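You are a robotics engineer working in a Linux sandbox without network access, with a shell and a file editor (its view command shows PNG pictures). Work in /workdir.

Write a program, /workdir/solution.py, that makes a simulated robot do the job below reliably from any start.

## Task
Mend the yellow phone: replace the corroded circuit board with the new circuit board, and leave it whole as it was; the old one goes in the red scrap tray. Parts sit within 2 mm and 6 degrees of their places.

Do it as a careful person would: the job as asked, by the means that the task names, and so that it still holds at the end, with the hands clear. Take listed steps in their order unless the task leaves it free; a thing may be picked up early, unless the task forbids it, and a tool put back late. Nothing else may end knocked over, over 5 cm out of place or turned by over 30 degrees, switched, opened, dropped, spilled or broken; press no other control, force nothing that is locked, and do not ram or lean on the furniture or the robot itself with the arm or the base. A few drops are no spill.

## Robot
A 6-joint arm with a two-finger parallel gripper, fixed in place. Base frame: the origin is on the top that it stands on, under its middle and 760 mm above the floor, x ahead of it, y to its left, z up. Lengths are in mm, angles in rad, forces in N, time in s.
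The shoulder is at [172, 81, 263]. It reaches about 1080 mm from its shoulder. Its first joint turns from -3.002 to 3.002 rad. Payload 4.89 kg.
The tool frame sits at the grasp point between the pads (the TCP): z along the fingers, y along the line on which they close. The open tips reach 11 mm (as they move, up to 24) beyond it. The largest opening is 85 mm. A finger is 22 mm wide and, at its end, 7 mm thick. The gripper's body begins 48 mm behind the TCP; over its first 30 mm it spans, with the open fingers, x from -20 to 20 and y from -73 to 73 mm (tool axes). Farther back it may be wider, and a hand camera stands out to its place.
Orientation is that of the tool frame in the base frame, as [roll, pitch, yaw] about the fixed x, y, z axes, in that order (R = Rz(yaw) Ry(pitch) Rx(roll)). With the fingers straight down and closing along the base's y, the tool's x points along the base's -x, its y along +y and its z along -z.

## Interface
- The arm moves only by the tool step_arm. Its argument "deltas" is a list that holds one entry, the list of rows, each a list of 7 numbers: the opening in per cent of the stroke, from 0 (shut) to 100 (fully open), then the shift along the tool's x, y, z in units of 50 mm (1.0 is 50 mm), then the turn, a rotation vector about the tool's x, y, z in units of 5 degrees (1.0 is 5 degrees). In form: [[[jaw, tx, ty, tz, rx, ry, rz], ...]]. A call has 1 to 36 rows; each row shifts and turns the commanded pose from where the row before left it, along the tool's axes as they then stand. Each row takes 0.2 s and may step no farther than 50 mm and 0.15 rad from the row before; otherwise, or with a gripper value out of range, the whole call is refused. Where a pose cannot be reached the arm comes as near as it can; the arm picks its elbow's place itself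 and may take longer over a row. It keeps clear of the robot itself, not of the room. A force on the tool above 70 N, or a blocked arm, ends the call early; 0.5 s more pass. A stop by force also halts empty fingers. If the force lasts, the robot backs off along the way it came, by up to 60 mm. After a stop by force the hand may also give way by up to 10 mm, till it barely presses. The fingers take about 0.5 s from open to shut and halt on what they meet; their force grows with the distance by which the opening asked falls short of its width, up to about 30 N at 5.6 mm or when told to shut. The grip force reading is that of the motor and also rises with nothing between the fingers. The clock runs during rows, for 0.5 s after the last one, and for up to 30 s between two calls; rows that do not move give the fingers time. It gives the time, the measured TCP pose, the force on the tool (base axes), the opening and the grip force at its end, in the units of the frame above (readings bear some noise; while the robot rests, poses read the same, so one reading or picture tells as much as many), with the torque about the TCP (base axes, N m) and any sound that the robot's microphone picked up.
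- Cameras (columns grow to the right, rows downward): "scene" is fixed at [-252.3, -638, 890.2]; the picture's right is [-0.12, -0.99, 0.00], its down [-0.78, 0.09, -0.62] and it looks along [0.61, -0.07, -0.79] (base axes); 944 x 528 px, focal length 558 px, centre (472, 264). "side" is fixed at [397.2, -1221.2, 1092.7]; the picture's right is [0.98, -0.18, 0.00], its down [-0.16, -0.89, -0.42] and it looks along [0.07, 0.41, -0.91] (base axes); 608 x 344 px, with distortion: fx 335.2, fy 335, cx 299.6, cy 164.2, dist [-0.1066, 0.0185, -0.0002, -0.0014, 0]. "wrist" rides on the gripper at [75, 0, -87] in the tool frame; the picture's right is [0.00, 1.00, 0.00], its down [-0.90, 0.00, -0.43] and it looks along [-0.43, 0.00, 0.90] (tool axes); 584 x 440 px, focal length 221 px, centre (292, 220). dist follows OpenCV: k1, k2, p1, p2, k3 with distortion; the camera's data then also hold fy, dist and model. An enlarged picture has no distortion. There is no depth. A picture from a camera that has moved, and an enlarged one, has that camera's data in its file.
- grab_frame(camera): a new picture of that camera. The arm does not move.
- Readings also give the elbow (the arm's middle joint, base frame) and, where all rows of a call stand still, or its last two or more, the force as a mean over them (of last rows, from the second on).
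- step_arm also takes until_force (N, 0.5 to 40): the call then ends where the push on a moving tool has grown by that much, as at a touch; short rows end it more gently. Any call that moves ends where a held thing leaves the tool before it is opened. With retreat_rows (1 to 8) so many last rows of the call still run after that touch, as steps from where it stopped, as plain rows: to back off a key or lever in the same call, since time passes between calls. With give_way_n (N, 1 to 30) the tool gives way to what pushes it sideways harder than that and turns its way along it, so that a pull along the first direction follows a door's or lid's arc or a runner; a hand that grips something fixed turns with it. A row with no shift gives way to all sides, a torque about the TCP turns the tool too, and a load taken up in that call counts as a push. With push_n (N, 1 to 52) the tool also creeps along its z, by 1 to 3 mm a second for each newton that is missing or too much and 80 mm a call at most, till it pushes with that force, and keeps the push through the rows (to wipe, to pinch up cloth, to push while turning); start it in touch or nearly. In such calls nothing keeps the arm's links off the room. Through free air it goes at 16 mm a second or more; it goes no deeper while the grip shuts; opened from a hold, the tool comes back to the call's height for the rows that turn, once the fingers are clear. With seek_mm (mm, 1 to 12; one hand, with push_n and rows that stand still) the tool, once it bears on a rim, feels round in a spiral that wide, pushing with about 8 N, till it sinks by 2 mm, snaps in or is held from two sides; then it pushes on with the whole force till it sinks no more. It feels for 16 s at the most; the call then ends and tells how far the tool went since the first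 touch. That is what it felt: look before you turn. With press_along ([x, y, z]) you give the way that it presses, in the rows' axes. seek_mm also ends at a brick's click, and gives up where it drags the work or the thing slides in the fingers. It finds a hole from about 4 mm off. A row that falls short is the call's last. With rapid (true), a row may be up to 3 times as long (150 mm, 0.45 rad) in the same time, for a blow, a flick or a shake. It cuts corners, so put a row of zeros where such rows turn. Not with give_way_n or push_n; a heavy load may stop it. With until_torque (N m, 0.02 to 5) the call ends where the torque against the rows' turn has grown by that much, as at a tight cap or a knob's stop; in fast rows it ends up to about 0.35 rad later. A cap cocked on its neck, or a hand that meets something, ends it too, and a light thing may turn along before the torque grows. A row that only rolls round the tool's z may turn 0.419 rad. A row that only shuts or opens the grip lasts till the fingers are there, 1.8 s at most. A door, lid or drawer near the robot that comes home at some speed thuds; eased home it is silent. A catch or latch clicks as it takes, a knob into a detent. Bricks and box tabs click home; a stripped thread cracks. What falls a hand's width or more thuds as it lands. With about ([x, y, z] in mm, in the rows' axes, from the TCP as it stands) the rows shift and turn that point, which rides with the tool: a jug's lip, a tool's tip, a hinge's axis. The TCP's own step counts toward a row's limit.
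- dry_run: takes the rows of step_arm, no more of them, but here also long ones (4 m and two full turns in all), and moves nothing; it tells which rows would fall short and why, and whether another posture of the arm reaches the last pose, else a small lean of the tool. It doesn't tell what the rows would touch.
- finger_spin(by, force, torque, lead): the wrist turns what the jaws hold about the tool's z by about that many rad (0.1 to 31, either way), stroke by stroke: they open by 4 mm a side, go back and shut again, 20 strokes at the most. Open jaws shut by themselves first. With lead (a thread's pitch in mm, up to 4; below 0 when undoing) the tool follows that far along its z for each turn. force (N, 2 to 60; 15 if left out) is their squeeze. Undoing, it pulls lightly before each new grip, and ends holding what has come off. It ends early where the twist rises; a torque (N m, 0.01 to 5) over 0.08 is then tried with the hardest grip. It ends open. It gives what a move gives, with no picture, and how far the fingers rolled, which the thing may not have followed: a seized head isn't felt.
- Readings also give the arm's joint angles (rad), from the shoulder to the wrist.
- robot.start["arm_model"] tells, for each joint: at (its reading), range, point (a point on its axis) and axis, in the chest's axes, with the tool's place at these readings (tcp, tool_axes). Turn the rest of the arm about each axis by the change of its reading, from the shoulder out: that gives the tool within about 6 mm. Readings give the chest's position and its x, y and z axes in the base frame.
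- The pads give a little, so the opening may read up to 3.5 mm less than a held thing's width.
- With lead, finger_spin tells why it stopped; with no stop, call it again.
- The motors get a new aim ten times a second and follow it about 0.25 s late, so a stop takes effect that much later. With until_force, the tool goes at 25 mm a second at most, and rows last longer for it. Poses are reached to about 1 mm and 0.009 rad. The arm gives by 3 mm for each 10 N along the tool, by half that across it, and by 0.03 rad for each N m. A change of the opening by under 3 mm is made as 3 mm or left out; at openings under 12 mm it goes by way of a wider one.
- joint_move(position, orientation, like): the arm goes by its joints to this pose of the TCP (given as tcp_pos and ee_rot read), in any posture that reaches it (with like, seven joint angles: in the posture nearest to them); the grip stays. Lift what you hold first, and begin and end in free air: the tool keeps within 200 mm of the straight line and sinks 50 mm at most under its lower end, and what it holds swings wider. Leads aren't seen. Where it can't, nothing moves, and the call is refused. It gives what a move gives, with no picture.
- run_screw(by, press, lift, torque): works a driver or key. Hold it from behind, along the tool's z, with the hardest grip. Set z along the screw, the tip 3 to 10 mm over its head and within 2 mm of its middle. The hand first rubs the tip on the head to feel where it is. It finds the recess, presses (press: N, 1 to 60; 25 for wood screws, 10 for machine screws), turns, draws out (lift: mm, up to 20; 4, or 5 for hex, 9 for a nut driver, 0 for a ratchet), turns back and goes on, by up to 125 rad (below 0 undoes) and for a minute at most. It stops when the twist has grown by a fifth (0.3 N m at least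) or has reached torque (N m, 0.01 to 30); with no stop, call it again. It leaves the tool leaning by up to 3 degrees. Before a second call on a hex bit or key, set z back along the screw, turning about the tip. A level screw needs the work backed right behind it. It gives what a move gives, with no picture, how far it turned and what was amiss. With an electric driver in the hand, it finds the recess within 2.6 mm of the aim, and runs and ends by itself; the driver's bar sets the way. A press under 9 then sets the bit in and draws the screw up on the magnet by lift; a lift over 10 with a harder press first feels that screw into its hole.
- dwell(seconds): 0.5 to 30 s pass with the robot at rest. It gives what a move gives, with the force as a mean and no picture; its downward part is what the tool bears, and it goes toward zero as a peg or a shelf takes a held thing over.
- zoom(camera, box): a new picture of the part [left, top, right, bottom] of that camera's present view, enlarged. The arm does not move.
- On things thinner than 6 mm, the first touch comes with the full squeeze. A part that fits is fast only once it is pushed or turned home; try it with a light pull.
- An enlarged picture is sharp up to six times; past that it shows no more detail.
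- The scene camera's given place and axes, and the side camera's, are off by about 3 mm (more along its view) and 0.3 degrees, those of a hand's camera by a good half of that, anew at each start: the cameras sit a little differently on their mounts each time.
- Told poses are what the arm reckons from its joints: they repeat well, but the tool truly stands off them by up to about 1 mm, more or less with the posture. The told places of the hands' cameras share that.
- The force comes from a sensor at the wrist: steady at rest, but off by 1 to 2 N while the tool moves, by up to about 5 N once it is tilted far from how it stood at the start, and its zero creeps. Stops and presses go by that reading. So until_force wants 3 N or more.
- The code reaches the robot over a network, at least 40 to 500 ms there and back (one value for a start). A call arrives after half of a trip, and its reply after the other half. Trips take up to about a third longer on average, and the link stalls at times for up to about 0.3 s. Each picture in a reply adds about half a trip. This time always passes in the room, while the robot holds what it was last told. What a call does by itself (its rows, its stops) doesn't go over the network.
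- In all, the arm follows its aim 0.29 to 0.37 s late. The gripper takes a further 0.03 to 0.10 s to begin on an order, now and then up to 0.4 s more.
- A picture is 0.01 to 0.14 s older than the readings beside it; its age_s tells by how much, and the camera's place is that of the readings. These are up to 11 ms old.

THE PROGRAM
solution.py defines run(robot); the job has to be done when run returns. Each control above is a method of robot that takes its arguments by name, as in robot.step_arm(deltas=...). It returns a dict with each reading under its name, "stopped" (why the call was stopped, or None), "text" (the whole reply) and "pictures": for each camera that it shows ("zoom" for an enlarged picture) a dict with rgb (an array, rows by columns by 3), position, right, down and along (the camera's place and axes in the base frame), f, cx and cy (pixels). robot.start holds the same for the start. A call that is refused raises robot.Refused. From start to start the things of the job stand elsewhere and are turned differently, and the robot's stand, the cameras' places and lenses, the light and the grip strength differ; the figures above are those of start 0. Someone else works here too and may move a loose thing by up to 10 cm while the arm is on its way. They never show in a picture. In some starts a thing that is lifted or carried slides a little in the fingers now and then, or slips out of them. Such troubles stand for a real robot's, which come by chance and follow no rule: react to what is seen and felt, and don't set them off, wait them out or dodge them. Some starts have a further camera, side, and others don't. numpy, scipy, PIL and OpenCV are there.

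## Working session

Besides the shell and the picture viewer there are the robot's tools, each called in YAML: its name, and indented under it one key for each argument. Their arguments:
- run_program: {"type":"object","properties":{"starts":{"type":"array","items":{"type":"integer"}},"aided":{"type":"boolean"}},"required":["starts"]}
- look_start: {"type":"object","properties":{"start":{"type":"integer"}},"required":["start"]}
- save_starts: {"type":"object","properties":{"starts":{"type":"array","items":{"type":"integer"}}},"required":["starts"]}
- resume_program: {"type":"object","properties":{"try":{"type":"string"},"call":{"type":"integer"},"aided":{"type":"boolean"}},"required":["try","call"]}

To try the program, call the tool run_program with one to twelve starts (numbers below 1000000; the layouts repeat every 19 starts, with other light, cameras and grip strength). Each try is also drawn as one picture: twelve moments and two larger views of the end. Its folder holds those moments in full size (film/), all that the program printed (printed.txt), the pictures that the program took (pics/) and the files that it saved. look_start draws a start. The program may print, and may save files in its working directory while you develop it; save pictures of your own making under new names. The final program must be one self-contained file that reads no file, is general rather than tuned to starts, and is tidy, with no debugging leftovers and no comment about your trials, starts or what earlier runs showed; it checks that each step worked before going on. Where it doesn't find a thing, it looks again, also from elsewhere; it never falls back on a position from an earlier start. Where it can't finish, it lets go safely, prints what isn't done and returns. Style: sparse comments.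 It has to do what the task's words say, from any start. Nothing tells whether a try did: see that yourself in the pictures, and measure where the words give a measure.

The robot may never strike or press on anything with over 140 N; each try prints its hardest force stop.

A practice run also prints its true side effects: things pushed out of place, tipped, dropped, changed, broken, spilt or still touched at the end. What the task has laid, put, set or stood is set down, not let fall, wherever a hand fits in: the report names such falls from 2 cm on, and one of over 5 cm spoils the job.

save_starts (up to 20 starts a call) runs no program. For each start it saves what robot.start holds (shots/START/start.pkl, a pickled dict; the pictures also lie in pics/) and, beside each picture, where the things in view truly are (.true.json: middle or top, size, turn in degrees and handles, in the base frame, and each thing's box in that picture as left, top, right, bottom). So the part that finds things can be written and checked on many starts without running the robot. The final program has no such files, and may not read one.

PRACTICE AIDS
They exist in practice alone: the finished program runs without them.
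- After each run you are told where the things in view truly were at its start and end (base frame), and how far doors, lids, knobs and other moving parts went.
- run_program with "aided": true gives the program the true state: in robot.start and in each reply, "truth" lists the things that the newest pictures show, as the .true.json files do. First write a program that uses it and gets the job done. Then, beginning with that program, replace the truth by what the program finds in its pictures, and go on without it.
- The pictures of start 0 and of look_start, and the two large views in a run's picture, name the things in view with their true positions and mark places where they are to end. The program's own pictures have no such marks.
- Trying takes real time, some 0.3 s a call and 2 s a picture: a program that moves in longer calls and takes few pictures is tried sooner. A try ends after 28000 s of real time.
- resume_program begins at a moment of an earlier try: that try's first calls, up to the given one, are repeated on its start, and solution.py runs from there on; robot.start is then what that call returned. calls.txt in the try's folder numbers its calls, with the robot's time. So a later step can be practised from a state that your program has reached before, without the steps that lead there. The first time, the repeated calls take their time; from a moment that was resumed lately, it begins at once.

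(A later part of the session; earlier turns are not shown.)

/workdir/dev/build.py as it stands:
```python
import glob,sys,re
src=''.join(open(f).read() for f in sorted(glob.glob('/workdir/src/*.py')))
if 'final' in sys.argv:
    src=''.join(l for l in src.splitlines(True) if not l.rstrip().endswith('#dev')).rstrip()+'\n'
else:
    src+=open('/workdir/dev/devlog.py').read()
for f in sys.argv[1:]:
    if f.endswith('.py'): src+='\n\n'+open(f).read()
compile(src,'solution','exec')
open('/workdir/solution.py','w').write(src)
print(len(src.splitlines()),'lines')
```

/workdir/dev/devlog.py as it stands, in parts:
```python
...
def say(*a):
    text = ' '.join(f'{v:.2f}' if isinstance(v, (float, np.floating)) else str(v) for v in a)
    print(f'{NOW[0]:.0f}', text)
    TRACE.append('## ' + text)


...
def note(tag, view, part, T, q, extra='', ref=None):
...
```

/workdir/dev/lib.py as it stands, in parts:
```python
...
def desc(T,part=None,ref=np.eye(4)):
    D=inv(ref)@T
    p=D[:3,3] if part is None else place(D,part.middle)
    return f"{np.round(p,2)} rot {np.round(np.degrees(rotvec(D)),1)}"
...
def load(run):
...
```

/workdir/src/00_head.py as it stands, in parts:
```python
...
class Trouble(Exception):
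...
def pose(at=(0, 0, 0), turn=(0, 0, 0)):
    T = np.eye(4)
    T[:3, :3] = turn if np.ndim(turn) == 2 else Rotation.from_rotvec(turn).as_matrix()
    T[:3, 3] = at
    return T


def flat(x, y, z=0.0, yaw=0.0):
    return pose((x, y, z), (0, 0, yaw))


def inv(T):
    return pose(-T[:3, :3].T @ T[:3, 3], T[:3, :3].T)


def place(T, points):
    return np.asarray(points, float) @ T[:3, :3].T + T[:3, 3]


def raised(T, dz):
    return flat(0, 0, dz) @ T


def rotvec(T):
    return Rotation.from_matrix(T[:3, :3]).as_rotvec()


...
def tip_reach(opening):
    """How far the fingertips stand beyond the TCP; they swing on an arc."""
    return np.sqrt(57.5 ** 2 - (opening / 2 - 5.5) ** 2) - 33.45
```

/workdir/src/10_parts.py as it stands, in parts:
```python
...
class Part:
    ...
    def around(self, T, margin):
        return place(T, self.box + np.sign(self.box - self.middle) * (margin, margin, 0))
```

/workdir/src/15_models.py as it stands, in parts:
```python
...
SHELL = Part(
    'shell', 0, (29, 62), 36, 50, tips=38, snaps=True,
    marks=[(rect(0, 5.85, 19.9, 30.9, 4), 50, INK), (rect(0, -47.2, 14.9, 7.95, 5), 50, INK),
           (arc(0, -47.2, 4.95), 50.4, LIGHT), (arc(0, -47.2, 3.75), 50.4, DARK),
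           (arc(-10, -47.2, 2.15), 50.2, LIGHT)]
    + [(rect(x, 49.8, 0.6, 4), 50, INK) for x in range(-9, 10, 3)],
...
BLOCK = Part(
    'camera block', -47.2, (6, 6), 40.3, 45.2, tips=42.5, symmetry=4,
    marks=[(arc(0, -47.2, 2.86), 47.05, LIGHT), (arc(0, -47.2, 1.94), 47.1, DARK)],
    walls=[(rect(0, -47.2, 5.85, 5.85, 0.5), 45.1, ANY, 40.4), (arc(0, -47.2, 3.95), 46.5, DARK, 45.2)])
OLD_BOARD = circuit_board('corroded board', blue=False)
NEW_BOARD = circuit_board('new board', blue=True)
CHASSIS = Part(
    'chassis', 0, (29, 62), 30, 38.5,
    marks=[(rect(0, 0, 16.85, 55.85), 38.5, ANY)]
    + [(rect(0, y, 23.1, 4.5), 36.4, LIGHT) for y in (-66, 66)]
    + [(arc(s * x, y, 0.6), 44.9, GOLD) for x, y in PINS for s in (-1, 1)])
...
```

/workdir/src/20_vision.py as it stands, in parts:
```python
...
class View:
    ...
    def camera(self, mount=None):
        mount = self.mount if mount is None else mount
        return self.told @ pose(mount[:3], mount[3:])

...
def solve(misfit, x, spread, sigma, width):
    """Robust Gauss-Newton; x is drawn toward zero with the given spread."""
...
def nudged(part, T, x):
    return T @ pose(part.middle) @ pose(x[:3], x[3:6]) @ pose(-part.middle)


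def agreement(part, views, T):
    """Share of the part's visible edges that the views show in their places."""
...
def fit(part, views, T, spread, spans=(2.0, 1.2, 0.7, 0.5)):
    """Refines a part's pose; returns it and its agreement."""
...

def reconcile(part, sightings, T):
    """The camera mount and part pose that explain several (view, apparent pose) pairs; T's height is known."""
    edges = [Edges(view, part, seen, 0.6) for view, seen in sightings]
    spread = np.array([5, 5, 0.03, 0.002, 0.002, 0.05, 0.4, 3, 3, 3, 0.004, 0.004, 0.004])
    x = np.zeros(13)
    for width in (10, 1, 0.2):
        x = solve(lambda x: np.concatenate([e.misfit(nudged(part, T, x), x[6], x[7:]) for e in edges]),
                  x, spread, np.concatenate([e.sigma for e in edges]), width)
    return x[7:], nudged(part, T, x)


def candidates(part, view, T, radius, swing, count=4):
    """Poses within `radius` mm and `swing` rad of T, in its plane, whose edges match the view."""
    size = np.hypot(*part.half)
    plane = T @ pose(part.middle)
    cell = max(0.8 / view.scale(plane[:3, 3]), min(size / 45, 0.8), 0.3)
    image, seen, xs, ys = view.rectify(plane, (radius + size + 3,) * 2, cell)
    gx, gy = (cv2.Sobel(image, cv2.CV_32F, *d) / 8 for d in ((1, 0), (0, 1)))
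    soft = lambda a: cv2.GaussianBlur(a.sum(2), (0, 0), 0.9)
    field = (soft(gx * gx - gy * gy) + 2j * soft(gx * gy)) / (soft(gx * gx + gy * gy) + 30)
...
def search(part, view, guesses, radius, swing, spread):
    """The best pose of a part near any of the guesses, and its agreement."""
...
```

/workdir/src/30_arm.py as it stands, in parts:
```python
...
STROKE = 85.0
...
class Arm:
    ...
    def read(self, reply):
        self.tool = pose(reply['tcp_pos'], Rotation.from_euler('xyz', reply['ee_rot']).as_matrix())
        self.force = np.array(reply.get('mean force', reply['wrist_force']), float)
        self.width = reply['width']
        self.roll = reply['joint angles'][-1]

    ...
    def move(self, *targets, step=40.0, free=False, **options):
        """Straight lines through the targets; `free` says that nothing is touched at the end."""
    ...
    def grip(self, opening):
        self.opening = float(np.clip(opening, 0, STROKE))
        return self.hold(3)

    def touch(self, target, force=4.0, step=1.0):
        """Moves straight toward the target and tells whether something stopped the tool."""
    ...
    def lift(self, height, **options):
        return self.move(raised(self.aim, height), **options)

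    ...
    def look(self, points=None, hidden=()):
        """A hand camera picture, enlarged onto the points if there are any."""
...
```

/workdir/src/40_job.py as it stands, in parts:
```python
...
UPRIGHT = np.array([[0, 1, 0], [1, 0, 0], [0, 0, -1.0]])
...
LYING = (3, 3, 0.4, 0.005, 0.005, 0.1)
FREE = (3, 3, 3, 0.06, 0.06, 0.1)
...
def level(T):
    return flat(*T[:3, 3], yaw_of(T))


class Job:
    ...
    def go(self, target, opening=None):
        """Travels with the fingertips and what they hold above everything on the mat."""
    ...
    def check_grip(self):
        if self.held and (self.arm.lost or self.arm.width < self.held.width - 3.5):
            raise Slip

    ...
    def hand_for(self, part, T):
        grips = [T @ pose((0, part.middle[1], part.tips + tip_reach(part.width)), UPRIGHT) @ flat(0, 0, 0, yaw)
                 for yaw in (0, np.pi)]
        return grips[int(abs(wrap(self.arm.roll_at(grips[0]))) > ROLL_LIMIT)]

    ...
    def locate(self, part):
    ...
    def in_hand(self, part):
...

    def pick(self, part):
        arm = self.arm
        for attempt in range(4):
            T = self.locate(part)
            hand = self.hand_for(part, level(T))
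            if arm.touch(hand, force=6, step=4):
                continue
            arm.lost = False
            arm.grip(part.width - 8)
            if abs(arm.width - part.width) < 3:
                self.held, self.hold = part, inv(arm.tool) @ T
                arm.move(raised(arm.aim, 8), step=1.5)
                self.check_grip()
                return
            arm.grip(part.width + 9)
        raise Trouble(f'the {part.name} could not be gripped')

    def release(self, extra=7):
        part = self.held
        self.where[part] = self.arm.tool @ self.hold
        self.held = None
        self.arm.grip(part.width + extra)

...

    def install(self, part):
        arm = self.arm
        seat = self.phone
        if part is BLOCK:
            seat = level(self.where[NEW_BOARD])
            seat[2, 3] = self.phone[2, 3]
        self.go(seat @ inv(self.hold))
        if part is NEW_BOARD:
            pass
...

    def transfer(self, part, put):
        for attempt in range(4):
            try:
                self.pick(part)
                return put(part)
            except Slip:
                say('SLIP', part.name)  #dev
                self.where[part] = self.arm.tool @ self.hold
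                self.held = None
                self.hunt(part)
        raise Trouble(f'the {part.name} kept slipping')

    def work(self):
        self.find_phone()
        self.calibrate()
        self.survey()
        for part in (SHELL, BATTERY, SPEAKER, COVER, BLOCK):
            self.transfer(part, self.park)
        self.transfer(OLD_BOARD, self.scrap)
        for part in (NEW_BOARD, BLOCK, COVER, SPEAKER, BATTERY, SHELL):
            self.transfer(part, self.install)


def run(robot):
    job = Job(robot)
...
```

```bash
cd /workdir; cat runs/012_start3/printed.txt | tail -40; cat runs/013_start3/printed.txt | tail -30; cut -c1-220 runs/013_start3/trace.txt | tail -50; cat shots/0/pics/*scene*.true.json | head -c 3000
```

```text
0 start [ 502.1 -530.8   58. ] F [-0.27  0.    1.6 ] 58.00 
33 lift [ 502.1 -530.8   58. ] F [-0.1 -0.2  0.3] 58.00 
34 lift [ 502.1 -530.8   58. ] F [ 0.  -0.4 -2.9] 58.00 
35 lift [ 502.1 -530.8   58. ] F [ 0.1 -0.6 -5.9] 58.00 
36 lift [ 502.1 -530.7   58.1] F [ 0.2 -0.7 -8.8] 58.00 
37 lift [ 502.1 -530.7   58.1] F [  0.1  -1.2 -11.8] 58.00 
38 lift [ 502.1 -530.7   58.1] F [  0.1  -1.2 -14.9] 58.00 
39 turn(0, 0.017, 0) [ 501.8 -530.7   58.5] F [  0.3  -0.4 -14.4] 58.00 
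40 turn(0, -0.017, 0) [ 502.2 -530.2   59. ] F [  0.6   0.8 -14.7] 58.00 
40 turn(0.017, 0, 0) [ 501.9 -531.1   58.8] F [  0.   -0.9 -15.8] 58.00 
41 turn(-0.017, 0, 0) [ 501.4 -530.2   58.5] F [ -0.3   0.1 -15.5] 58.00 
42 turn(0, 0, 0.017) [ 501.5 -530.2   58.1] F [ -0.9   0.1 -15.7] 58.00 
44 turn(0, 0, -0.017) [ 501.7 -530.5   63.2] F [-0.2 -0.4 -0.6] 58.00 pop
46 touch [ 501.7 -530.6   59.4] F [0.2 0.1 0.6] 58.00 
47 push [ 501.7 -530.7   59.3] F [-0.7  1.1  4.5] 58.00 
48 push [ 501.8 -530.8   59.2] F [-1.2  2.3  8.9] 58.00 
49 push [ 501.8 -530.9   59.1] F [-2.1  3.6 13.2] 58.00 
50 push [ 501.9 -531.    59. ] F [-2.8  5.2 17.9] 58.00 
50 push [ 501.9 -531.1   59. ] F [-3.3  5.9 20.1] 58.00 
51 push [ 502.  -531.1   58.6] F [-2.   4.1 23. ] 58.00 
52 push [ 502.  -530.7   58. ] F [-5.7  9.4 28.5] 58.00 snap
53 back [ 502.  -530.7   58.1] F [0.2 0.2 0.9] 58.00 
54 lift [ 502.  -530.7   58.1] F [ 0.5 -0.3 -2.3] 58.00 
55 lift [ 502.  -530.7   58.1] F [ 0.9 -1.4 -8.2] 58.00 
56 lift [ 502.  -530.7   58.1] F [  1.1  -1.1 -11.6] 58.00 
57 lift [ 501.8 -530.2   58.3] F [ -0.1   0.  -16.5] 58.00 
66 touch top [ 502.2 -530.9   74.2] F [ 0.  -0.2  0.8] 20.40 
67 push [ 502.3 -531.    74.1] F [-0.8  1.2  4.5] 20.40 
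68 push [ 502.4 -531.    74. ] F [-1.3  2.4  8.8] 20.40 
69 push [ 502.5 -531.2   73.8] F [-1.8  3.5 13.2] 20.70 
70 push [ 502.4 -531.2   73.8] F [-0.3  4.3 17.3] 20.70 
71 push [ 502.4 -531.4   73.9] F [-1.9  5.3 22. ] 17.20 
72 push [ 502.4 -531.4   73.9] F [-2.9  4.4 25.7] 17.20 
73 push [ 502.4 -531.4   73.8] F [-3.6  5.8 30.2] 17.20 
74 push [ 502.5 -531.5   73.8] F [-4.3  7.  34.6] 17.20 
74 push [ 502.6 -531.6   73.8] F [-4.6  7.1 36.7] 17.20 
76 STOP stopped in row 1: the held thing left the tool; the commanded pose is now the measured one
39 roll ['pull -5 ', '1:', '-1:', '2:', '-2:'] [0.2 0.2 0. ] [-0.8  0.7  0. ]
45 pitch ['pull -5 ', '1:', '-1:', '2:', '-2:'] [0.3 0.3 0.3] [-1.5  1.6  2.2]
52 STOP stopped in row 10: the force on the tool passed its limit at 70 N (the readings are from after the stop); the commanded pose is now the measured one
52 yaw ['pull -6 ', '1:pop', 'push '] [-0.3  0.2 -2.1] [ 0.4 -1.3 -0.5]
59 side ['pull -0 ', '1:', '-1:', '2:', '-2:'] [-0.1  0.  -1.3] [ 0.  -0.1 -0.2]
68 along ['pull -0 ', '1:', '-1:', '2:pop', 'push '] [-0.5  0.  -1.3] [ 0.  -0.1  0.1]
74 none ['pull -0 ', '1:', '-1:', '2:', '-2:'] [-0.4  0.1 -1.3] [0.1 0.  0.1]
80 roll ['pull -0 ', '1:', '-1:', '2:', '-2:'] [-0.6  0.2 -0.8] [-0.2 -0.2 -0.1]
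87 pitch ['pull -0 ', '1:', '-1:', '2:', '-2:'] [ 0.   0.1 -0.9] [-0.1  0.  -0.1]
96 yaw ['pull -0 ', '1:', '-1:', '2:pop', 'push '] [-0.2  0.3 -1.2] [-0.3 -0.3 -0.2]
102 side ['pull -0 ', '1:', '-1:', '2:', '-2:'] [-0.1  0.5 -1. ] [-0.1  0.   0.1]
108 along ['pull -0 ', '1:', '-1:', '2:', '-2:'] [ 0.2  0.  -0.6] [-0.4  0.  -0.2]
115 none ['pull -0 ', '1:', '-1:', '2:', '-2:'] [ 0.   0.2 -0.7] [-0.2 -0.1  0. ]
## none ['pull -0 ', '1:', '-1:', '2:', '-2:'] [-0.4  0.1 -1.3] [0.1 0.  0.1]
75.0 [ 501.6 -530.6   59.6] [3.136, -0.002, 0.784] F[-0.2, -0.2, -0.4] M[0.03, -0.02, 0.0] w58.0 g34.5    |J[-1.073, 0.757, 0.0, 1.574, 2.337, 1.567, 1.286]
75.9 [ 501.7 -530.7   60.1] [-3.127, 0.0, 0.784] F[-0.3, 0.1, -0.2] M[-0.01, -0.06, 0.0] w58.0 g34.9    |J[-1.07, 0.763, 0.0, 1.557, 2.306, 1.574, 1.288]
76.8 [ 501.4 -530.4   59.7] [3.123, 0.001, 0.782] F[-0.3, 0.1, -0.3] M[-0.01, -0.04, 0.01] w58.0 g34.9    |J[-1.073, 0.754, 0.0, 1.588, 2.361, 1.567, 1.286]
77.7 [ 502.1 -531.2   60.1] [-3.11, 0.0, 0.784] F[-0.6, 0.3, -0.4] M[-0.05, -0.07, -0.01] w58.0 g34.2    |J[-1.068, 0.768, 0.0, 1.539, 2.276, 1.58, 1.29]
78.6 [ 501.3 -530.5   60.3] [3.103, -0.005, 0.784] F[-0.1, -0.2, -0.5] M[0.03, -0.02, -0.01] w58.0 g35.0    |J[-1.079, 0.749, 0.0, 1.604, 2.388, 1.555, 1.281]
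79.5 [ 501.7 -530.5   60.1] [3.138, -0.004, 0.783] F[-0.1, 0.2, -0.1] M[-0.03, -0.02, 0.0] w58.0 g34.5    |J[-1.073, 0.757, 0.0, 1.573, 2.332, 1.567, 1.285]
80.4 [ 501.5 -530.6   57.2] [3.138, -0.004, 0.783] F[-0.2, -0.2, -0.1] M[0.02, -0.03, 0.0] w58.0 g34.5    |J[-1.073, 0.763, 0.0, 1.573, 2.337, 1.567, 1.285]
## roll ['pull -0 ', '1:', '-1:', '2:', '-2:'] [-0.6  0.2 -0.8] [-0.2 -0.2 -0.1]
81.3 [ 501.6 -530.4   59.9] [3.14, -0.004, 0.783] F[-0.1, -0.3, -0.2] M[0.03, -0.02, -0.01] w58.0 g34.8    |J[-1.073, 0.757, 0.0, 1.573, 2.332, 1.567, 1.285]
82.2 [ 501.4 -530.6   59.9] [3.14, -0.023, 0.784] F[-0.2, 0.2, -0.1] M[-0.02, -0.04, -0.01] w58.0 g35.3    |J[-1.08, 0.757, 0.0, 1.569, 2.323, 1.548, 1.278]
83.1 [ 502.  -530.3   59.7] [3.138, 0.014, 0.784] F[-0.1, -0.1, -0.2] M[0.02, -0.01, 0.01] w58.0 g34.6    |J[-1.066, 0.759, 0.0, 1.573, 2.339, 1.585, 1.292]
84.0 [ 501.4 -530.6   60.5] [3.136, -0.037, 0.784] F[0.0, 0.4, 0.0] M[-0.04, 0.01, -0.01] w58.0 g35.0    |J[-1.086, 0.756, 0.0, 1.571, 2.321, 1.534, 1.272]
84.9 [ 501.8 -530.4   60.3] [3.138, 0.035, 0.784] F[-0.3, -0.4, -0.4] M[0.05, -0.04, 0.01] w58.0 g35.7    |J[-1.059, 0.757, 0.0, 1.576, 2.346, 1.602, 1.299]
85.8 [ 502.  -530.3   60.1] [3.137, -0.002, 0.784] F[-0.4, 0.1, -0.2] M[-0.01, -0.07, -0.01] w58.0 g34.6    |J[-1.073, 0.757, 0.0, 1.574, 2.337, 1.567, 1.285]
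86.7 [ 502.1 -530.7   57.1] [3.135, -0.002, 0.784] F[-0.1, 0.0, -0.1] M[0.01, -0.03, 0.01] w58.0 g35.1    |J[-1.073, 0.763, 0.0, 1.574, 2.342, 1.567, 1.286]
## pitch ['pull -0 ', '1:', '-1:', '2:', '-2:'] [ 0.   0.1 -0.9] [-0.1  0.  -0.1]
87.6 [ 502.1 -530.5   59.7] [3.136, -0.002, 0.784] F[-0.3, 0.2, -0.3] M[-0.02, -0.04, 0.02] w58.0 g34.6    |J[-1.073, 0.757, 0.0, 1.574, 2.337, 1.567, 1.286]
88.5 [ 502.2 -530.5   59.7] [3.136, -0.002, 0.766] F[-0.3, 0.2, -0.6] M[-0.02, -0.03, 0.01] w58.0 g34.5    |J[-1.073, 0.757, 0.0, 1.574, 2.337, 1.567, 1.304]
89.3 [ 502.1 -530.5   59.5] [3.136, -0.002, 0.803] F[-0.2, -0.2, -0.5] M[0.03, -0.02, 0.0] w58.0 g34.9    |J[-1.073, 0.757, 0.0, 1.574, 2.337, 1.567, 1.265]
90.2 [ 502.5 -530.8   59.5] [3.135, -0.002, 0.75] F[1.4, -1.0, -0.3] M[0.0, -0.05, 0.19] w58.0 g34.6   pop |J[-1.072, 0.759, 0.0, 1.574, 2.339, 1.567, 1.318]
91.1 [ 501.6 -530.5   60.1] [3.134, -0.001, 0.782] F[-0.2, 0.2, -0.6] M[-0.04, -0.02, 0.01] w58.0 g34.6   snap |J[-1.073, 0.756, 0.0, 1.576, 2.339, 1.567, 1.286]
92.0 [ 501.5 -530.6   57.1] [3.134, -0.001, 0.782] F[-0.2, 0.1, -0.1] M[-0.02, -0.04, 0.01] w58.0 g34.8    |J[-1.073, 0.761, 0.0, 1.578, 2.346, 1.567, 1.286]
94.9 [ 502.4 -531.4   54.8] [-3.141, 0.002, 0.784] F[-0.4, 0.3, 3.2] M[0.04, 0.01, 0.03] w58.0 g34.6 {'until_force': 34} stopped in row 10: the force on the tool changed by as much   |J[-1.072, 0.77, 0.0, 1.567, 2.337, 1
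95.8 [ 501.9 -530.5   56.8] [-3.141, 0.002, 0.782] F[-0.3, -0.3, -0.2] M[0.04, -0.03, 0.0] w58.0 g35.5    |J[-1.072, 0.764, 0.0, 1.571, 2.334, 1.573, 1.288]
## yaw ['pull -0 ', '1:', '-1:', '2:pop', 'push '] [-0.2  0.3 -1.2] [-0.3 -0.3 -0.2]
96.7 [ 501.9 -530.3   60. ] [-3.141, 0.002, 0.782] F[-0.3, 0.1, -0.4] M[-0.01, -0.03, 0.0] w58.0 g34.6    |J[-1.072, 0.759, 0.0, 1.571, 2.328, 1.573, 1.288]
97.6 [ 502.6 -531.7   59.8] [-3.141, 0.002, 0.782] F[-0.3, 0.2, -0.3] M[-0.03, -0.02, 0.01] w58.0 g35.2    |J[-1.072, 0.761, 0.0, 1.566, 2.327, 1.573, 1.288]
98.5 [ 501.8 -530.    59.6] [-3.141, 0.002, 0.782] F[-0.3, 0.2, -0.4] M[-0.06, -0.06, -0.01] w58.0 g35.5    |J[-1.072, 0.759, 0.0, 1.571, 2.332, 1.573, 1.288]
99.4 [ 503.3 -531.5   59.5] [-3.141, 0.002, 0.782] F[-0.2, 0.0, -0.2] M[0.0, -0.02, 0.0] w58.0 g34.8    |J[-1.07, 0.763, 0.0, 1.564, 2.327, 1.573, 1.29]
100.3 [ 501.2 -530.    60.6] [3.138, 0.002, 0.777] F[2.8, -1.9, -0.8] M[0.01, -0.02, -0.13] w58.0 g35.2    |J[-1.072, 0.756, 0.0, 1.576, 2.335, 1.571, 1.292]
101.2 [ 502.  -530.4   60.4] [3.142, 0.002, 0.782] F[-0.2, 0.0, -0.1] M[0.01, -0.02, 0.0] w58.0 g34.7    |J[-1.07, 0.759, 0.0, 1.569, 2.328, 1.573, 1.288]
102.1 [ 502.  -530.3   57. ] [3.142, 0.002, 0.782] F[-0.1, 0.0, 0.1] M[0.0, -0.02, 0.01] w58.0 g35.5    |J[-1.072, 0.763, 0.0, 1.571, 2.335, 1.573, 1.288]
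## side ['pull -0 ', '1:', '-1:', '2:', '-2:'] [-0.1  0.5 -1. ] [-0.1  0.   0.1]
103.0 [ 501.9 -530.1   59.7] [3.142, 0.002, 0.782] F[0.1, 0.2, -0.3] M[-0.02, 0.01, 0.0] w58.0 g34.9    |J[-1.072, 0.759, 0.0, 1.571, 2.33, 1.573, 1.288]
103.8 [ 502.  -530.2   59.8] [3.142, 0.002, 0.782] F[0.0, 0.0, -0.2] M[0.0, 0.01, 0.0] w58.0 g34.9    |J[-1.072, 0.759, 0.0, 1.571, 2.33, 1.573, 1.288]
104.8 [ 501.4 -531.3   59.7] [3.142, 0.002, 0.782] F[0.1, 0.0, -0.3] M[0.0, 0.02, 0.0] w58.0 g35.1    |J[-1.072, 0.759, 0.0, 1.569, 2.328, 1.573, 1.286]
105.7 [ 503.  -529.5   59.7] [3.142, 0.002, 0.782] F[-1.1, -0.6, 0.0] M[0.01, -0.03, 0.01] w58.0 g35.0    |J[-1.068, 0.759, 0.0, 1.569, 2.33, 1.573, 1.29]
106.5 [ 501.1 -531.2   59.4] [-3.142, -0.002, 0.78] F[2.3, 2.2, -0.5] M[0.01, -0.04, -0.1] w58.0 g34.4    |J[-1.073, 0.759, 0.0, 1.569, 2.33, 1.569, 1.288]
107.4 [ 502.1 -530.5   60.5] [-3.142, 0.002, 0.782] F[-0.2, -0.1, -0.3] M[0.01, -0.03, 0.0] w58.0 g35.1    |J[-1.07, 0.759, 0.0, 1.569, 2.328, 1.573, 1.288]
108.3 [ 502.3 -530.8   57.4] [-3.142, 0.002, 0.782] F[-0.4, 0.0, -0.2] M[0.0, -0.05, 0.01] w58.0 g35.2    |J[-1.07, 0.764, 0.0, 1.569, 2.334, 1.573, 1.288]
## along ['pull -0 ', '1:', '-1:', '2:', '-2:'] [ 0.2  0.  -0.6] [-0.4  0.  -0.2]
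109.2 [ 502.  -530.3   60.3] [-3.142, 0.002, 0.782] F[-0.1, -0.2, -0.4] M[0.03, 0.0, 0.01] w58.0 g34.8    |J[-1.07, 0.759, 0.0, 1.569, 2.328, 1.573, 1.288]
110.1 [ 502.  -530.4   60.4] [-3.142, 0.002, 0.782] F[0.0, 0.0, -0.3] M[0.01, 0.01, 0.01] w58.0 g34.4    |J[-1.07, 0.759, 0.0, 1.569, 2.328, 1.573, 1.288]
111.0 [ 502.  -530.4   60.4] [-3.142, 0.002, 0.782] F[-0.1, -0.4, -0.4] M[0.05, -0.01, 0.01] w58.0 g35.3    |J[-1.07, 0.759, 0.0, 1.569, 2.328, 1.573, 1.288]
111.9 [ 502.  -530.4   60.4] [-3.142, 0.002, 0.782] F[0.3, -0.1, -0.3] M[0.01, 0.06, 0.01] w58.0 g34.7    |J[-1.07, 0.759, 0.0, 1.569, 2.328, 1.573, 1.288]
112.8 [ 502.  -530.4   60.4] [-3.142, 0.002, 0.782] F[-0.1, 0.0, -0.5] M[0.0, 0.0, 0.01] w58.0 g34.9    |J[-1.07, 0.759, 0.0, 1.569, 2.328, 1.573, 1.288]
113.7 [ 502.  -530.4   60.4] [-3.142, 0.002, 0.782] F[0.0, -0.1, -0.6] M[0.02, 0.01, 0.01] w58.0 g34.9    |J[-1.07, 0.759, 0.0, 1.569, 2.328, 1.573, 1.288]
114.6 [ 502.1 -530.6   57.3] [-3.142, 0.002, 0.782] F[-0.2, -0.1, 0.0] M[0.02, -0.01, 0.01] w58.0 g34.8    |J[-1.07, 0.764, 0.0, 1.569, 2.334, 1.573, 1.288]
## none ['pull -0 ', '1:', '-1:', '2:', '-2:'] [ 0.   0.2 -0.7] [-0.2 -0.1  0. ]
{"time_s": 0.0, "things": [{"name": "new circuit board", "centre": [322.0, -350.0, 17.0], "size": [51.0, 118.0, 3.0], "yaw": 135.0, "tilt": 0, "foot_top_z": [15.0, 18.0], "box": [247, 305, 309, 356]}, {"name": "phone shell", "centre": [467.0, -495.0, 43.0], "size": [58.0, 124.0, 14.0], "yaw": 135.0, "tilt": 0, "foot_top_z": [36.0, 50.0], "box": [324, 228, 388, 278]}, {"name": "red scrap tray", "top": [608.0, -636.0, 12.0], "size": [79.0, 149.0], "yaw": 135.0}, {"name": "phone holder", "centre": [467.0, -495.0, 26.0], "size": [84.0, 170.0, 37.0], "yaw": 135.0, "tilt": 0, "foot_top_z": [8.0, 45.0], "box": [314, 235, 403, 297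]}, {"name": "blue repair mat", "centre": [474.0, -488.0, 8.0], "size": [500.0, 230.0, 15.0], "yaw": 135.0, "tilt": 0, "foot_top_z": [0.0, 15.0], "box": [218, 171, 475, 383]}]}
```

```bash
cd /workdir; cat runs/009_start3/printed.txt | tail -70; ls runs/009_start3 runs/009_start3/pics | head -30
```

```text
5 [0] phone shell [ 500.47 -533.14   53.33] r[ -0.1  -0.  -45.1] 1.00 
8 [1] view shell [ 502.42 -533.96   53.58] r[  0.2  -0.2 -45.1] 1.00 
11 [2] view shell [ 499.42 -531.15   53.28] r[ -0.2  -0.1 -45. ] 1.00 
14 [3] view shell [ 502.37 -527.91   53.29] r[ -0.2   0.1 -45. ] 1.00 
21 calib [ 502.49 -530.94    0.11] [  0.11  -0.08 -45.16] [1.95 0.6  3.9  1.38 1.06 2.76] [np.float64(1.0), np.float64(1.0), np.float64(1.0)]
23 [4] survey new board [-204.88   -0.17   15.43] r[-0.  -0.3  0.1] 0.96 
23 [5] survey scrap tray [-190.04  -38.82   29.99] r[0.  0.  0.8] 0.15 
23 [6] survey new board [269.95  -0.91  16.73] r[ -0.1   0.  162.6] 0.24 
23 [7] survey scrap tray [199.85  -0.35  30.37] r[-0.1 -0.1  0. ] 0.61 
29 [8] locate shell [-0.23  0.05 49.93] r[-0.  -0.1  0. ] 1.00 
35 spot shell -88.00 56.00 0.00
37 [9] in hand shell [-0.21 -0.17 -0.04] r[-0.2 -0.1  0. ] 1.00 
41 set down shell 0.79
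46 [10] locate battery [-0.    8.57 47.46] r[-0.1 -0.1 -0.1] 0.97 
52 spot battery -80.00 -70.00 0.00
54 [11] in hand battery [ 0.   -0.05  0.05] r[0.3 0.  0.1] 0.98 
59 set down battery 0.11
63 [12] locate loudspeaker [-0.27 45.5  47.65] r[ 0.1  0.  -0. ] 1.00 
72 spot loudspeaker -154.00 -86.00 0.00
75 [13] in hand loudspeaker [ 0.25  0.13 -0.33] r[ 0.  -0.  -0.1] 1.00 
80 set down loudspeaker -0.07
84 [14] locate camera cover [ -0.01 -37.26  47.61] r[-0.  -0.2  0.2] 1.00 
90 spot camera cover -168.00 96.00 0.00
93 [15] in hand camera cover [ 0.36 -0.23 -0.29] r[-0.1 -0.2 -0. ] 0.99 
97 set down camera cover -0.28
102 [16] locate camera block [ -0.08 -47.42  45.12] r[ 0.1 -0.  -1.1] 1.00 
108 spot camera block 0.00 110.00 0.00
110 [17] in hand camera block [-0.25 -0.09 -0.01] r[ 0.1  0.  -0. ] 1.00 
115 set down camera block 0.11
119 [18] locate corroded board [-0.19 -0.51 40.11] r[ 0.1 -0.2  0.1] 0.92 
128 [19] tray scrap tray [199.39   0.56  29.46] r[-0.2 -0.1 -0.1] 1.00 
134 set down corroded board 1.14
142 [20] locate new board [-204.84   -0.96   16.26] r[-0.1 -0.2  0. ] 0.96 
156 [21] in hand new board [ 0.61 -0.1   0.83] r[ 0.3 -0.6 -0.1] 0.86 
160 touch new board [ 0.01 -0.25  0.29] [0.  0.2 0.5] poppoppop
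161 bear new board [ 0.01 -0.25  0.19] [-0.2  0.3  2.6] 
165 [22] placed new board [-0.23 -0.34  0.07] r[ 0.2 -0.2 -0.2] 0.93 
168 [23] locate camera block [  9.01 113.47  12.98] r[ 0.   0.  -5.1] 0.43 
170 [24] hunt camera block [ 21.08 117.04  39.8 ] r[-3.  -0.5  0.7] 0.88 
172 [25] locate camera block [ 23.56 125.63  37.47] r[-1.7 -0.1 15.6] 0.77 
180 [26] locate camera block [ 20.42 127.46  37.35] r[-1.7 -0.2  7.9] 0.75 
188 [27] locate camera block [ 21.7  128.09  37.3 ] r[-1.7 -0.2  7.4] 0.74 
196 [28] locate camera block [ 22.22 127.85  37.26] r[-1.6 -0.2  6.1] 0.74 
Not done: Trouble('the camera block could not be gripped')
202 [29] end None  0.00 
runs/009_start3:
calls.txt
film
film.png
log.pkl
pics
printed.txt
solution.py
trace.txt

runs/009_start3/pics:
000_scene.json
000_scene.png
000_side.json
000_side.png
000_wrist.json
000_wrist.png
002_zoom.json
002_zoom.png
005_zoom.json
005_zoom.png
007_zoom.json
007_zoom.png
010_zoom.json
010_zoom.png
017_zoom.json
017_zoom.png
018_zoom.json
018_zoom.png
021_zoom.json
```

```bash
cd /workdir; for r in runs/007* runs/008* runs/009* runs/010* runs/011*; do echo $r; grep -E "view|calib|locate shell" $r/printed.txt | head -5; done; head -12 runs/007_start1/trace.txt | cut -c1-250; cat runs/007_start1/pics/010_zoom.json
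```

```text
runs/007_start1
18 [1] calib shell [629.25 -20.75  47.18] r[ 0.2 -0.   0. ] 0.98 [-0.3  -1.41 -1.03 -0.01  0.   -0.  ]
26 [2] calib shell [629.24 -20.73  49.78] r[ 0.1 -0.   0.1] 0.98 [-0.2  -0.31 -3.38 -0.01  0.   -0.  ]
36 [7] locate shell [ 0.13  0.34 50.46] r[-0.6  0.   0. ] 1.00 
runs/008_start0
6 [1] view shell [ 466.85 -496.12   51.9 ] r[  0.1   0.1 -45. ] 1.00 
10 [2] view shell [ 466.19 -495.01   51.94] r[  0.   -0.1 -45. ] 1.00 
13 [3] view shell [ 467.26 -494.39   52.02] r[ -0.3  -0.1 -45. ] 1.00 
13 [4] calib shell [ 467.05 -495.25   51.71] r[ -0.1   0.  -44.9] 1.00 [ 0.7   0.96  0.65  0.   -0.   -0.  ]
20 [5] calib shell [ 467.04 -495.25   49.93] r[ -0.    0.  -44.9] 1.00 [ 0.66  0.21  2.26  0.   -0.   -0.  ]
runs/008_start2
8 [1] view shell [ 501.51 -528.58   48.99] r[  0.1  -0.2 -44.8] 1.00 
11 [2] view shell [ 503.95 -529.67   48.85] r[ -0.3  -0.  -44.9] 0.99 
14 [3] view shell [ 502.84 -532.09   49.2 ] r[ -0.3   0.1 -44.8] 1.00 
14 [4] calib shell [ 502.16 -530.35   49.47] r[ -0.1   0.  -44.8] 1.00 [-1.79  0.12 -0.61  0.01  0.   -0.  ]
20 [5] calib shell [ 502.15 -530.36   50.34] r[ -0.1   0.  -44.7] 1.00 [-1.91  0.54 -1.38  0.01  0.   -0.  ]
runs/008_start3
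8 [1] view shell [ 502.41 -533.87   53.52] r[  0.1  -0.2 -45.1] 1.00 
11 [2] view shell [ 500.41 -532.2    53.33] r[  1.4   2.9 -46.7] 0.66 
14 [3] view shell [ 502.69 -529.4    57.91] r[  5.5  15.9 -46.8] 0.38 
14 [4] calib shell [ 502.39 -530.93   50.84] r[  0.1  -0.1 -45.2] 1.00 [1.81 0.79 3.16 0.   0.   0.  ]
21 [5] calib shell [ 502.41 -530.92   50.11] r[  0.1  -0.  -45.3] 1.00 [1.89 0.52 3.84 0.   0.   0.01]
runs/009_start3
8 [1] view shell [ 502.42 -533.96   53.58] r[  0.2  -0.2 -45.1] 1.00 
11 [2] view shell [ 499.42 -531.15   53.28] r[ -0.2  -0.1 -45. ] 1.00 
14 [3] view shell [ 502.37 -527.91   53.29] r[ -0.2   0.1 -45. ] 1.00 
21 calib [ 502.49 -530.94    0.11] [  0.11  -0.08 -45.16] [1.95 0.6  3.9  1.38 1.06 2.76] [np.float64(1.0), np.float64(1.0), np.float64(1.0)]
29 [8] locate shell [-0.23  0.05 49.93] r[-0.  -0.1  0. ] 1.00 
runs/010_start3
8 [1] view shell [ 502.48 -533.93   53.4 ] r[  0.1  -0.1 -45.1] 1.00 
11 [2] view shell [ 499.45 -531.11   53.32] r[ -0.2  -0.1 -45.1] 1.00 
15 [3] view shell [ 502.42 -527.91   53.27] r[ -0.1   0.  -45. ] 1.00 
20 calib [ 502.52 -530.95    0.21] [  0.05  -0.08 -45.34] [ 2.05  0.41  3.7  -0.63 -0.43  5.35] [np.float64(1.0), np.float64(1.0), np.float64(1.0)]
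29 [8] locate shell [-0.51 -0.19 50.2 ] r[-0.1 -0.   0. ] 1.00 
runs/011_start1
10 [1] view shell [629.16 -19.82  46.73] r[ 0.1  0.2 -0. ] 1.00 
14 [2] view shell [630.32 -20.51  46.76] r[-0.1  0.  -0. ] 0.99 
18 [3] view shell [629.39 -21.29  46.57] r[-0.3 -0.1 -0. ] 1.00 
25 calib [629.3  -20.61   0.08] [ 0.15 -0.01  0.2 ] [-0.29 -0.01 -3.62 -4.77  2.08 -3.14] [np.float64(1.0), np.float64(0.99), np.float64(0.95)]
26 [4] locate shell [ 0.43  0.36 50.56] r[-0.5 -0.  -0. ] 1.00 
runs/011_start3
8 [1] view shell [ 502.39 -533.84   53.43] r[  0.1  -0.1 -45.1] 1.00 
11 [2] view shell [ 499.75 -531.1    53.61] r[ -0.1  -0.1 -45. ] 1.00 
14 [3] view shell [ 502.38 -527.91   53.3 ] r[ -0.2   0.  -45. ] 1.00 
20 calib [ 502.45 -530.98    0.23] [  0.13  -0.19 -44.44] [ 1.8  -0.57  3.47 -6.65  4.64 -9.44] [np.float64(1.0), np.float64(1.0), np.float64(0.95)]
22 [4] locate shell [ 0.43  0.24 50.36] r[-0.5 -0.2 -0. ] 1.00 
5.0 [677.4 -21.4 129.4] [-3.14, -0.002, -3.141] F[0.3, -0.8, 0.6] M[0.11, 0.04, 0.02] w85.2 g0.2   
## [0] phone shell [630.19 -20.4   46.68] r[-0.  -0.1 -0. ] 1.00 
9.6 [630.1  27.7  78.8] [3.138, -0.002, -1.567] F[-0.2, 0.2, 0.1] M[-0.02, -0.02, 0.01] w85.2 g0.0   
13.8 [691.9 -19.9  78.7] [3.14, 0.0, 3.14] F[-0.2, -0.3, 0.3] M[0.03, -0.02, -0.01] w85.2 g0.1   
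18.0 [630.  -68.5  78.5] [3.135, -0.002, 1.566] F[0.0, 0.2, 0.1] M[-0.03, -0.01, 0.0] w85.2 g0.0   
## [1] calib shell [629.25 -20.75  47.18] r[ 0.2 -0.   0. ] 0.98 [-0.3  -1.41 -1.03 -0.01  0.   -0.  ]
20.4 [629.  -15.9  77.3] [-3.14, 0.003, 1.574] F[0.4, -0.9, 0.7] M[0.13, 0.04, -0.01] w30.5 g0.0   
22.8 [629.9 -15.8  73. ] [-3.14, 0.003, 1.574] F[-0.2, -0.6, 1.2] M[0.11, -0.02, 0.0] w30.5 g0.0 {'until_force': 4.0} stopped in row 8: the force on the tool changed by as much a 
24.2 [629.7 -15.3  73. ] [-3.14, 0.003, 1.574] F[1.3, -1.2, 2.7] M[0.11, -0.08, -0.01] w30.5 g0.3   
25.5 [629.2 -15.5  80.2] [-3.14, 0.003, 1.574] F[0.1, -0.5, 0.2] M[0.08, 0.01, -0.02] w30.5 g0.1   
## [2] calib shell [629.24 -20.73  49.78] r[ 0.1 -0.   0.1] 0.98 [-0.2  -0.31 -3.38 -0.01  0.   -0.  ]
27.9 [ -1.14 -65.05 250.12] [3.138, 0.002, 1.567] F[1.1, 0.2, 0.0] M[-0.03, 0.17, -0.01] w85.2 g0.1   
{"position": [629.4, 6.4, 166.3], "right": [1.0, -0.0044, 0.0067], "down": [-0.0069, -0.9028, 0.4301], "along": [0.0042, -0.4301, -0.9028], "f": 349.6, "cx": 294.4, "cy": 348.2, "age_s": 0.053}
```

```bash
cd /workdir; python - <<'EOF'
import re
p='src/20_vision.py'; s=open(p).read()
a=s.index('def reconcile'); b=s.index('def candidates')
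s=s[:a]+'''def reconcile(part, sightings, T):
    """The camera mount and part pose that explain several (view, apparent pose) pairs; T's height is known."""
    def misfit(x):
        errors = [inv(nudged(part, T, x)) @ view.camera(x[6:]) @ inv(view.camera()) @ seen for view, seen in sightings]
        return np.concatenate([np.r_[place(E, part.middle) - part.middle, 70 * rotvec(E)] for E in errors])

    spread = np.array([5, 5, 0.03, 0.002, 0.002, 0.05, 3, 3, 3, 0.003, 0.003, 0.003])
    x = solve(misfit, np.zeros(12), spread, 0.08, 50)
    return x[6:], nudged(part, T, x)


'''+s[b:]
open(p,'w').write(s)
EOF
cat > /tmp/t.py <<'EOF'
exec(open('/workdir/dev/lib.py').read())
for r,z in (('009',.11),('010',.21),('011_start3',.23),('011_start1',.08)):
    L=load(r)
    S=[(e['view'],e['T']) for e in L if e['tag']=='view']
    T=level(L[0]['T']); T[2,3]=z
    m,T=reconcile(SHELL,S,T)
    for v,_ in S: v.mount=m
    print(r,m*(1,1,1,1e3,1e3,1e3),desc(T),[round(agreement(SHELL,[v],T),2) for v,_ in S])
    for e in L:
        if e['tag']=='locate' and e['part'] is not BLOCK:
            e['view'].mount=m
            F,q=search(e['part'],e['view'],[e['T']],5,.05,FREE)
            print('   ',e['part'].name,desc(F,e['part'],level(T)),round(q,2))
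EOF
python /tmp/t.py
```

```text
009 [2.02 0.82 3.96 3.04 1.07 0.77] [ 502.42 -530.98    0.11] rot [  0.   -0.  -45.1] [np.float64(1.0), np.float64(1.0), np.float64(1.0)]
    shell [-0.09  0.07 49.85] rot [ 0.1 -0.1  0. ] 1.0
    battery [ 0.13  8.59 47.38] rot [ 0.1 -0.1 -0.1] 0.97
    loudspeaker [-0.05 45.63 47.69] rot [ 0.5  0.3 -0.2] 1.0
    camera cover [  0.05 -37.22  47.53] rot [-0.  -0.4  0.3] 0.99
    corroded board [-0.07 -0.46 40.03] rot [ 0.2 -0.2  0.1] 0.92
    new board [-204.73   -0.49   16.23] rot [ 0.  -0.1  0. ] 0.96
010 [2.11 0.76 3.77 1.99 0.38 0.58] [ 502.45 -530.99    0.21] rot [ -0.   -0.  -45.1] [np.float64(1.0), np.float64(1.0), np.float64(1.0)]
    shell [-0.22 -0.2  50.09] rot [0. 0. 0.] 1.0
011_start3 [ 2.    0.66  3.83  2.07  0.62 -0.09] [ 502.47 -530.98    0.23] rot [ -0.1  -0.  -45. ] [np.float64(1.0), np.float64(0.93), np.float64(1.0)]
    shell [-0.09 -0.06 49.91] rot [-0.1 -0.2 -0. ] 1.0
011_start1 [ 0.07  0.99 -3.34  2.23 -1.31 -0.34] [629.29 -20.66   0.08] rot [-0.1  0.1 -0. ] [np.float64(1.0), np.float64(0.99), np.float64(1.0)]
    shell [ 0.28  0.21 50.2 ] rot [-0.1  0.1 -0. ] 1.0
```

```bash
cd /workdir; python - <<'EOF'
p='src/40_job.py'; s=open(p).read()
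a=s.index('    def pick(self'); b=s.index('    def release')
s=s[:a]+'''    def work_loose(self):
        """Pulls lightly and twists a little, so that a clipped part comes off and the holder stays put."""
        arm = self.arm
        start, bearing = arm.tool[2, 3], arm.force[2]
        pulled = raised(arm.aim, 3.2)
        for twist in (0, 0.018, -0.018, 0.03, -0.03):
            arm.move(pulled @ flat(0, 0, 0, twist), free=False)
            say('pull', twist, arm.tool[2, 3] - start, arm.force[2] - bearing, arm.heard)  #dev
            if 'pop' in arm.heard or arm.tool[2, 3] > start + 2:
                arm.move(pulled)
                return True
        arm.move(raised(pulled, -3.2))
        return False

    def pick(self, part):
        arm = self.arm
        for attempt in range(5):
            T = self.locate(part)
            hand = self.hand_for(part, level(T))
            if arm.touch(hand, force=6, step=4):
                continue
            arm.lost, arm.heard = False, ''
            arm.grip(part.width - 8)
            if abs(arm.width - part.width) < 3:
                hold = inv(arm.tool) @ T
                if not (part.snaps and T[2, 3] > -5) or self.work_loose():
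                    self.held, self.hold = part, hold
                    arm.move(raised(arm.aim, 8), step=1.5)
                    self.check_grip()
                    return
            arm.grip(part.width + 9)
        raise Trouble(f'the {part.name} could not be gripped')

'''+s[b:]
a=s.index('    def install(self'); b=s.index('    def transfer')
s=s[:a]+'''    def press(self, part):
        """Presses a clipped part home with the shut fingertips."""
        arm = self.arm
        top = self.where[part] @ pose((0, part.middle[1], part.top + tip_reach(0)), UPRIGHT)
        top = level(self.where[part]) @ pose((0, part.middle[1], part.top + tip_reach(0)), UPRIGHT)
        self.go(top, opening=0)
        arm.touch(raised(top, -4), step=1.5)
        start, bearing = arm.aim.copy(), arm.force[2]
        for depth in (3, 6, 8, 10, 12, 14, 16):
            arm.move(raised(start, -depth))
            say('press', depth, arm.tool[2, 3] - top[2, 3], arm.force[2] - bearing, arm.width, arm.heard)  #dev
            if 'snap' in arm.heard or arm.force[2] - bearing > 36:
                break
        arm.move(raised(start, 6))

    def install(self, part):
        arm = self.arm
        seat = self.phone
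        if part is BLOCK:
            seat = level(self.where[NEW_BOARD])
            seat[2, 3] = self.phone[2, 3]
        self.go(seat @ inv(self.hold))
        arm.heard = ''
        for dx, dy in ((0, 0), (0, 0), (0, 0.7), (0, -0.7), (0.7, 0), (-0.7, 0)):
            self.in_hand(part)
            target = seat @ flat(dx, dy) @ inv(self.hold)
            above = raised(target, 12 if part is SHELL else 7.5)
            arm.move(above, free=True)
            arm.touch(raised(target, -4))
            self.check_grip()
            say('touch', part.name, (inv(seat) @ arm.tool @ self.hold)[:3, 3], arm.force, arm.heard)  #dev
            arm.lift(-1.3)
            gap = arm.tool[2, 3] - target[2, 3]
            say('bear', part.name, (inv(seat) @ arm.tool @ self.hold)[:3, 3], arm.force, arm.heard)  #dev
            if gap < (2.5 if part.snaps else 1.0):
                arm.move(raised(arm.tool, 0))
                self.release()
                for k in range(1 + part.snaps):
                    if k:
                        self.press(part)
                    self.go(self.hand_for(part, seat), opening=part.width + 9)
                    view = arm.look(part.around(seat, 8))
                    T, quality = fit(part, [view], seat, LYING if part is BLOCK else FREE)
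                    note('placed', view, part, T, quality)  #dev
                    self.where[part] = T
                return
            arm.move(above)
        raise Trouble(f'the {part.name} would not go in')

'''+s[b:]
s=s.replace('''        self.transfer(OLD_BOARD, self.scrap)
''','''        self.transfer(OLD_BOARD, self.scrap)
        for back in (0, 40):  #dev
            self.go(self.phone @ pose((0, -back, 75), UPRIGHT), opening=STROKE)  #dev
            view = self.arm.look(CHASSIS.around(self.phone, 25))  #dev
            note('chassis', view, CHASSIS, *fit(CHASSIS, [view], self.phone, LYING))  #dev
''')
open(p,'w').write(s)
EOF
python dev/build.py
```

```text
925 lines
```

run_program:
  starts: [3]

```text
start 3: the program ran to its end; ended at 285 s after 222 calls; force stops 0; side effects: none; picture: runs/014_start3/film.png
truly, at the start (base frame, mm): new circuit board middle [357.0, -385.0, 17.0], turned 135.0 degrees; phone shell middle [502.0, -530.0, 43.0], turned 135.0 degrees; red scrap tray top [643.0, -672.0, 12.0], turned 135.0 degrees
truly, at the end (base frame, mm): new circuit board middle [503.0, -530.0, 40.0], turned 135.0 degrees; battery pack middle [509.0, -524.0, 44.0], turned 135.0 degrees; camera cover middle [476.0, -556.0, 44.0], turned 135.0 degrees; loudspeaker middle [535.0, -498.0, 44.0], turned 135.0 degrees; phone shell middle [480.0, -442.0, 15.0], turned 134.0 degrees; corroded circuit board middle [643.0, -672.0, 14.0], turned 135.0 degrees; red scrap tray top [643.0, -671.0, 12.0], turned 135.0 degrees; phone holder middle [502.0, -530.0, 26.0], turned 135.0 degrees; blue repair mat middle [509.0, -523.0, 8.0], turned 135.0 degrees; scrap tray middle [643.0, -671.0, 19.0], turned 135.0 degrees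; screw dish middle [184.0, -417.0, 7.0], turned 135.0 degrees; star bit middle [280.0, -792.0, 16.0], turned 132.0 degrees; star bit middle [296.0, -809.0, 16.0], turned 132.0 degrees; wallet flap middle [217.0, -767.0, 13.0], turned to 0.0 degrees (shut 178.0, open 0.0); star bit middle [329.0, -850.0, 16.0], turned 132.0 degrees
truly, parts that move: wallet flap turns from 178 (shut) to 0 (open) degrees: 0 at the start, 0 to 0 on the way, 0 at the end; tweezer leg turns from 0 (shut) to 3 (open) degrees: -0 at the start, -0 to -0 on the way, -0 at the end
 -0.71   16.34] r[ 0.1 -0.2 -0. ] 0.96 
148 [23] in hand new board [-0.06  0.08  0.56] r[ 0.1 -0.4  0. ] 0.95 
152 touch new board [ 0.15 -0.16  0.21] [-0.1  0.   0.5] 
153 bear new board [ 0.22 -0.23  0.21] [-0.3  0.3  3. ] 
158 [24] placed new board [ 0.21 -0.11 -0.02] r[ 0.2 -0.1  0. ] 0.95 
160 [25] locate camera block [-70.02 -83.29  13.17] r[ 0.2 -0.  -0.3] 1.00 
169 [26] in hand camera block [ 0.81 -0.86  0.02] r[0.2 0.  0. ] 1.00 
173 touch camera block [ 0.3  -0.62 -0.42] [-0.2  0.1  1.2] 
174 bear camera block [ 0.37 -0.48 -0.48] [0.  0.4 2.9] 
178 [27] placed camera block [ 0.8   0.57 -0.19] r[ 0.  -0.  -1.3] 1.00 
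180 [28] locate camera cover [ 94.01 -61.46  15.42] r[-0.1 -0.1  0.1] 1.00 
190 [29] in hand camera cover [-0.19 -0.49  0.28] r[-0.1  0.1  0.3] 0.95 
193 touch camera cover [0.11 0.03 1.17] [-0.9  0.5  1.2] 
194 bear camera cover [0.17 0.03 0.97] [-0.6  0.1  2.5] 
199 [30] placed camera cover [0.18 0.15 1.4 ] r[ 0.2 -0.3 -0.4] 0.98 
204 press 3 -0.35 5.50 0.00 
205 press 6 -0.85 12.00 0.00 
206 press 8 -1.65 15.10 0.00 snap
208 [31] placed camera cover [-0.11 -0.03  0.08] r[-0.1 -0.3 -0.4] 0.98 
209 [32] locate loudspeaker [100.72  73.58  15.42] r[0.  0.4 0. ] 0.98 
218 [33] in hand loudspeaker [0.16 0.33 0.25] r[ 0.6 -0.  -0.1] 0.99 
222 touch loudspeaker [-0.05 -0.12  1.26] [-0.1  0.2  1.2] 
223 bear loudspeaker [-0.05  0.    1.06] [-0.3  0.2  3. ] 
227 [34] placed loudspeaker [ 0.08 -0.15  1.82] r[ 0.9 -0.1  0. ] 1.00 
232 press 3 0.11 6.00 0.00 
233 press 6 -0.09 12.30 0.00 
234 press 8 -0.89 15.40 0.00 snap
236 [35] placed loudspeaker [-0.2  -0.22  0.36] r[ 0.8  0.5 -0.4] 0.99 
238 [36] locate battery [100.49   8.13  14.45] r[-0.1  0.1 -0.1] 1.00 
247 [37] in hand battery [ 0.91  0.33 -0.22] r[ 0.1 -0.1  0.1] 1.00 
251 touch battery [0.44 0.22 0.25] [-0.1  0.   0.8] 
252 bear battery [0.51 0.15 0.25] [-0.5  0.4  2.9] 
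256 [38] placed battery [0.63 0.18 0.34] r[ 0.2 -0.1  0. ] 0.92 
258 [39] locate shell [-91.03  11.18  22.53] r[-0.1 -0.  -3.3] 0.05 
260 [40] hunt shell [-78.06  46.96  22.86] r[-0.4 -0.2 -1.3] 1.00 
262 [41] locate shell [-78.19  46.93  22.38] r[-0.2 -0.1 -1.3] 1.00 
267 [42] locate shell [-78.16  46.88  22.36] r[-0.  -0.1 -1.3] 1.00 
272 [43] locate shell [-78.21  46.96  22.39] r[-0.1 -0.1 -1.3] 1.00 
277 [44] locate shell [-78.11  46.97  22.4 ] r[ 0.  -0.1 -1.3] 1.00 
281 [45] locate shell [-78.16  46.84  22.46] r[ 0.  -0.  -1.3] 1.00 
Not done: Trouble('the shell could not be gripped')
284 [46] end None  0.00
```

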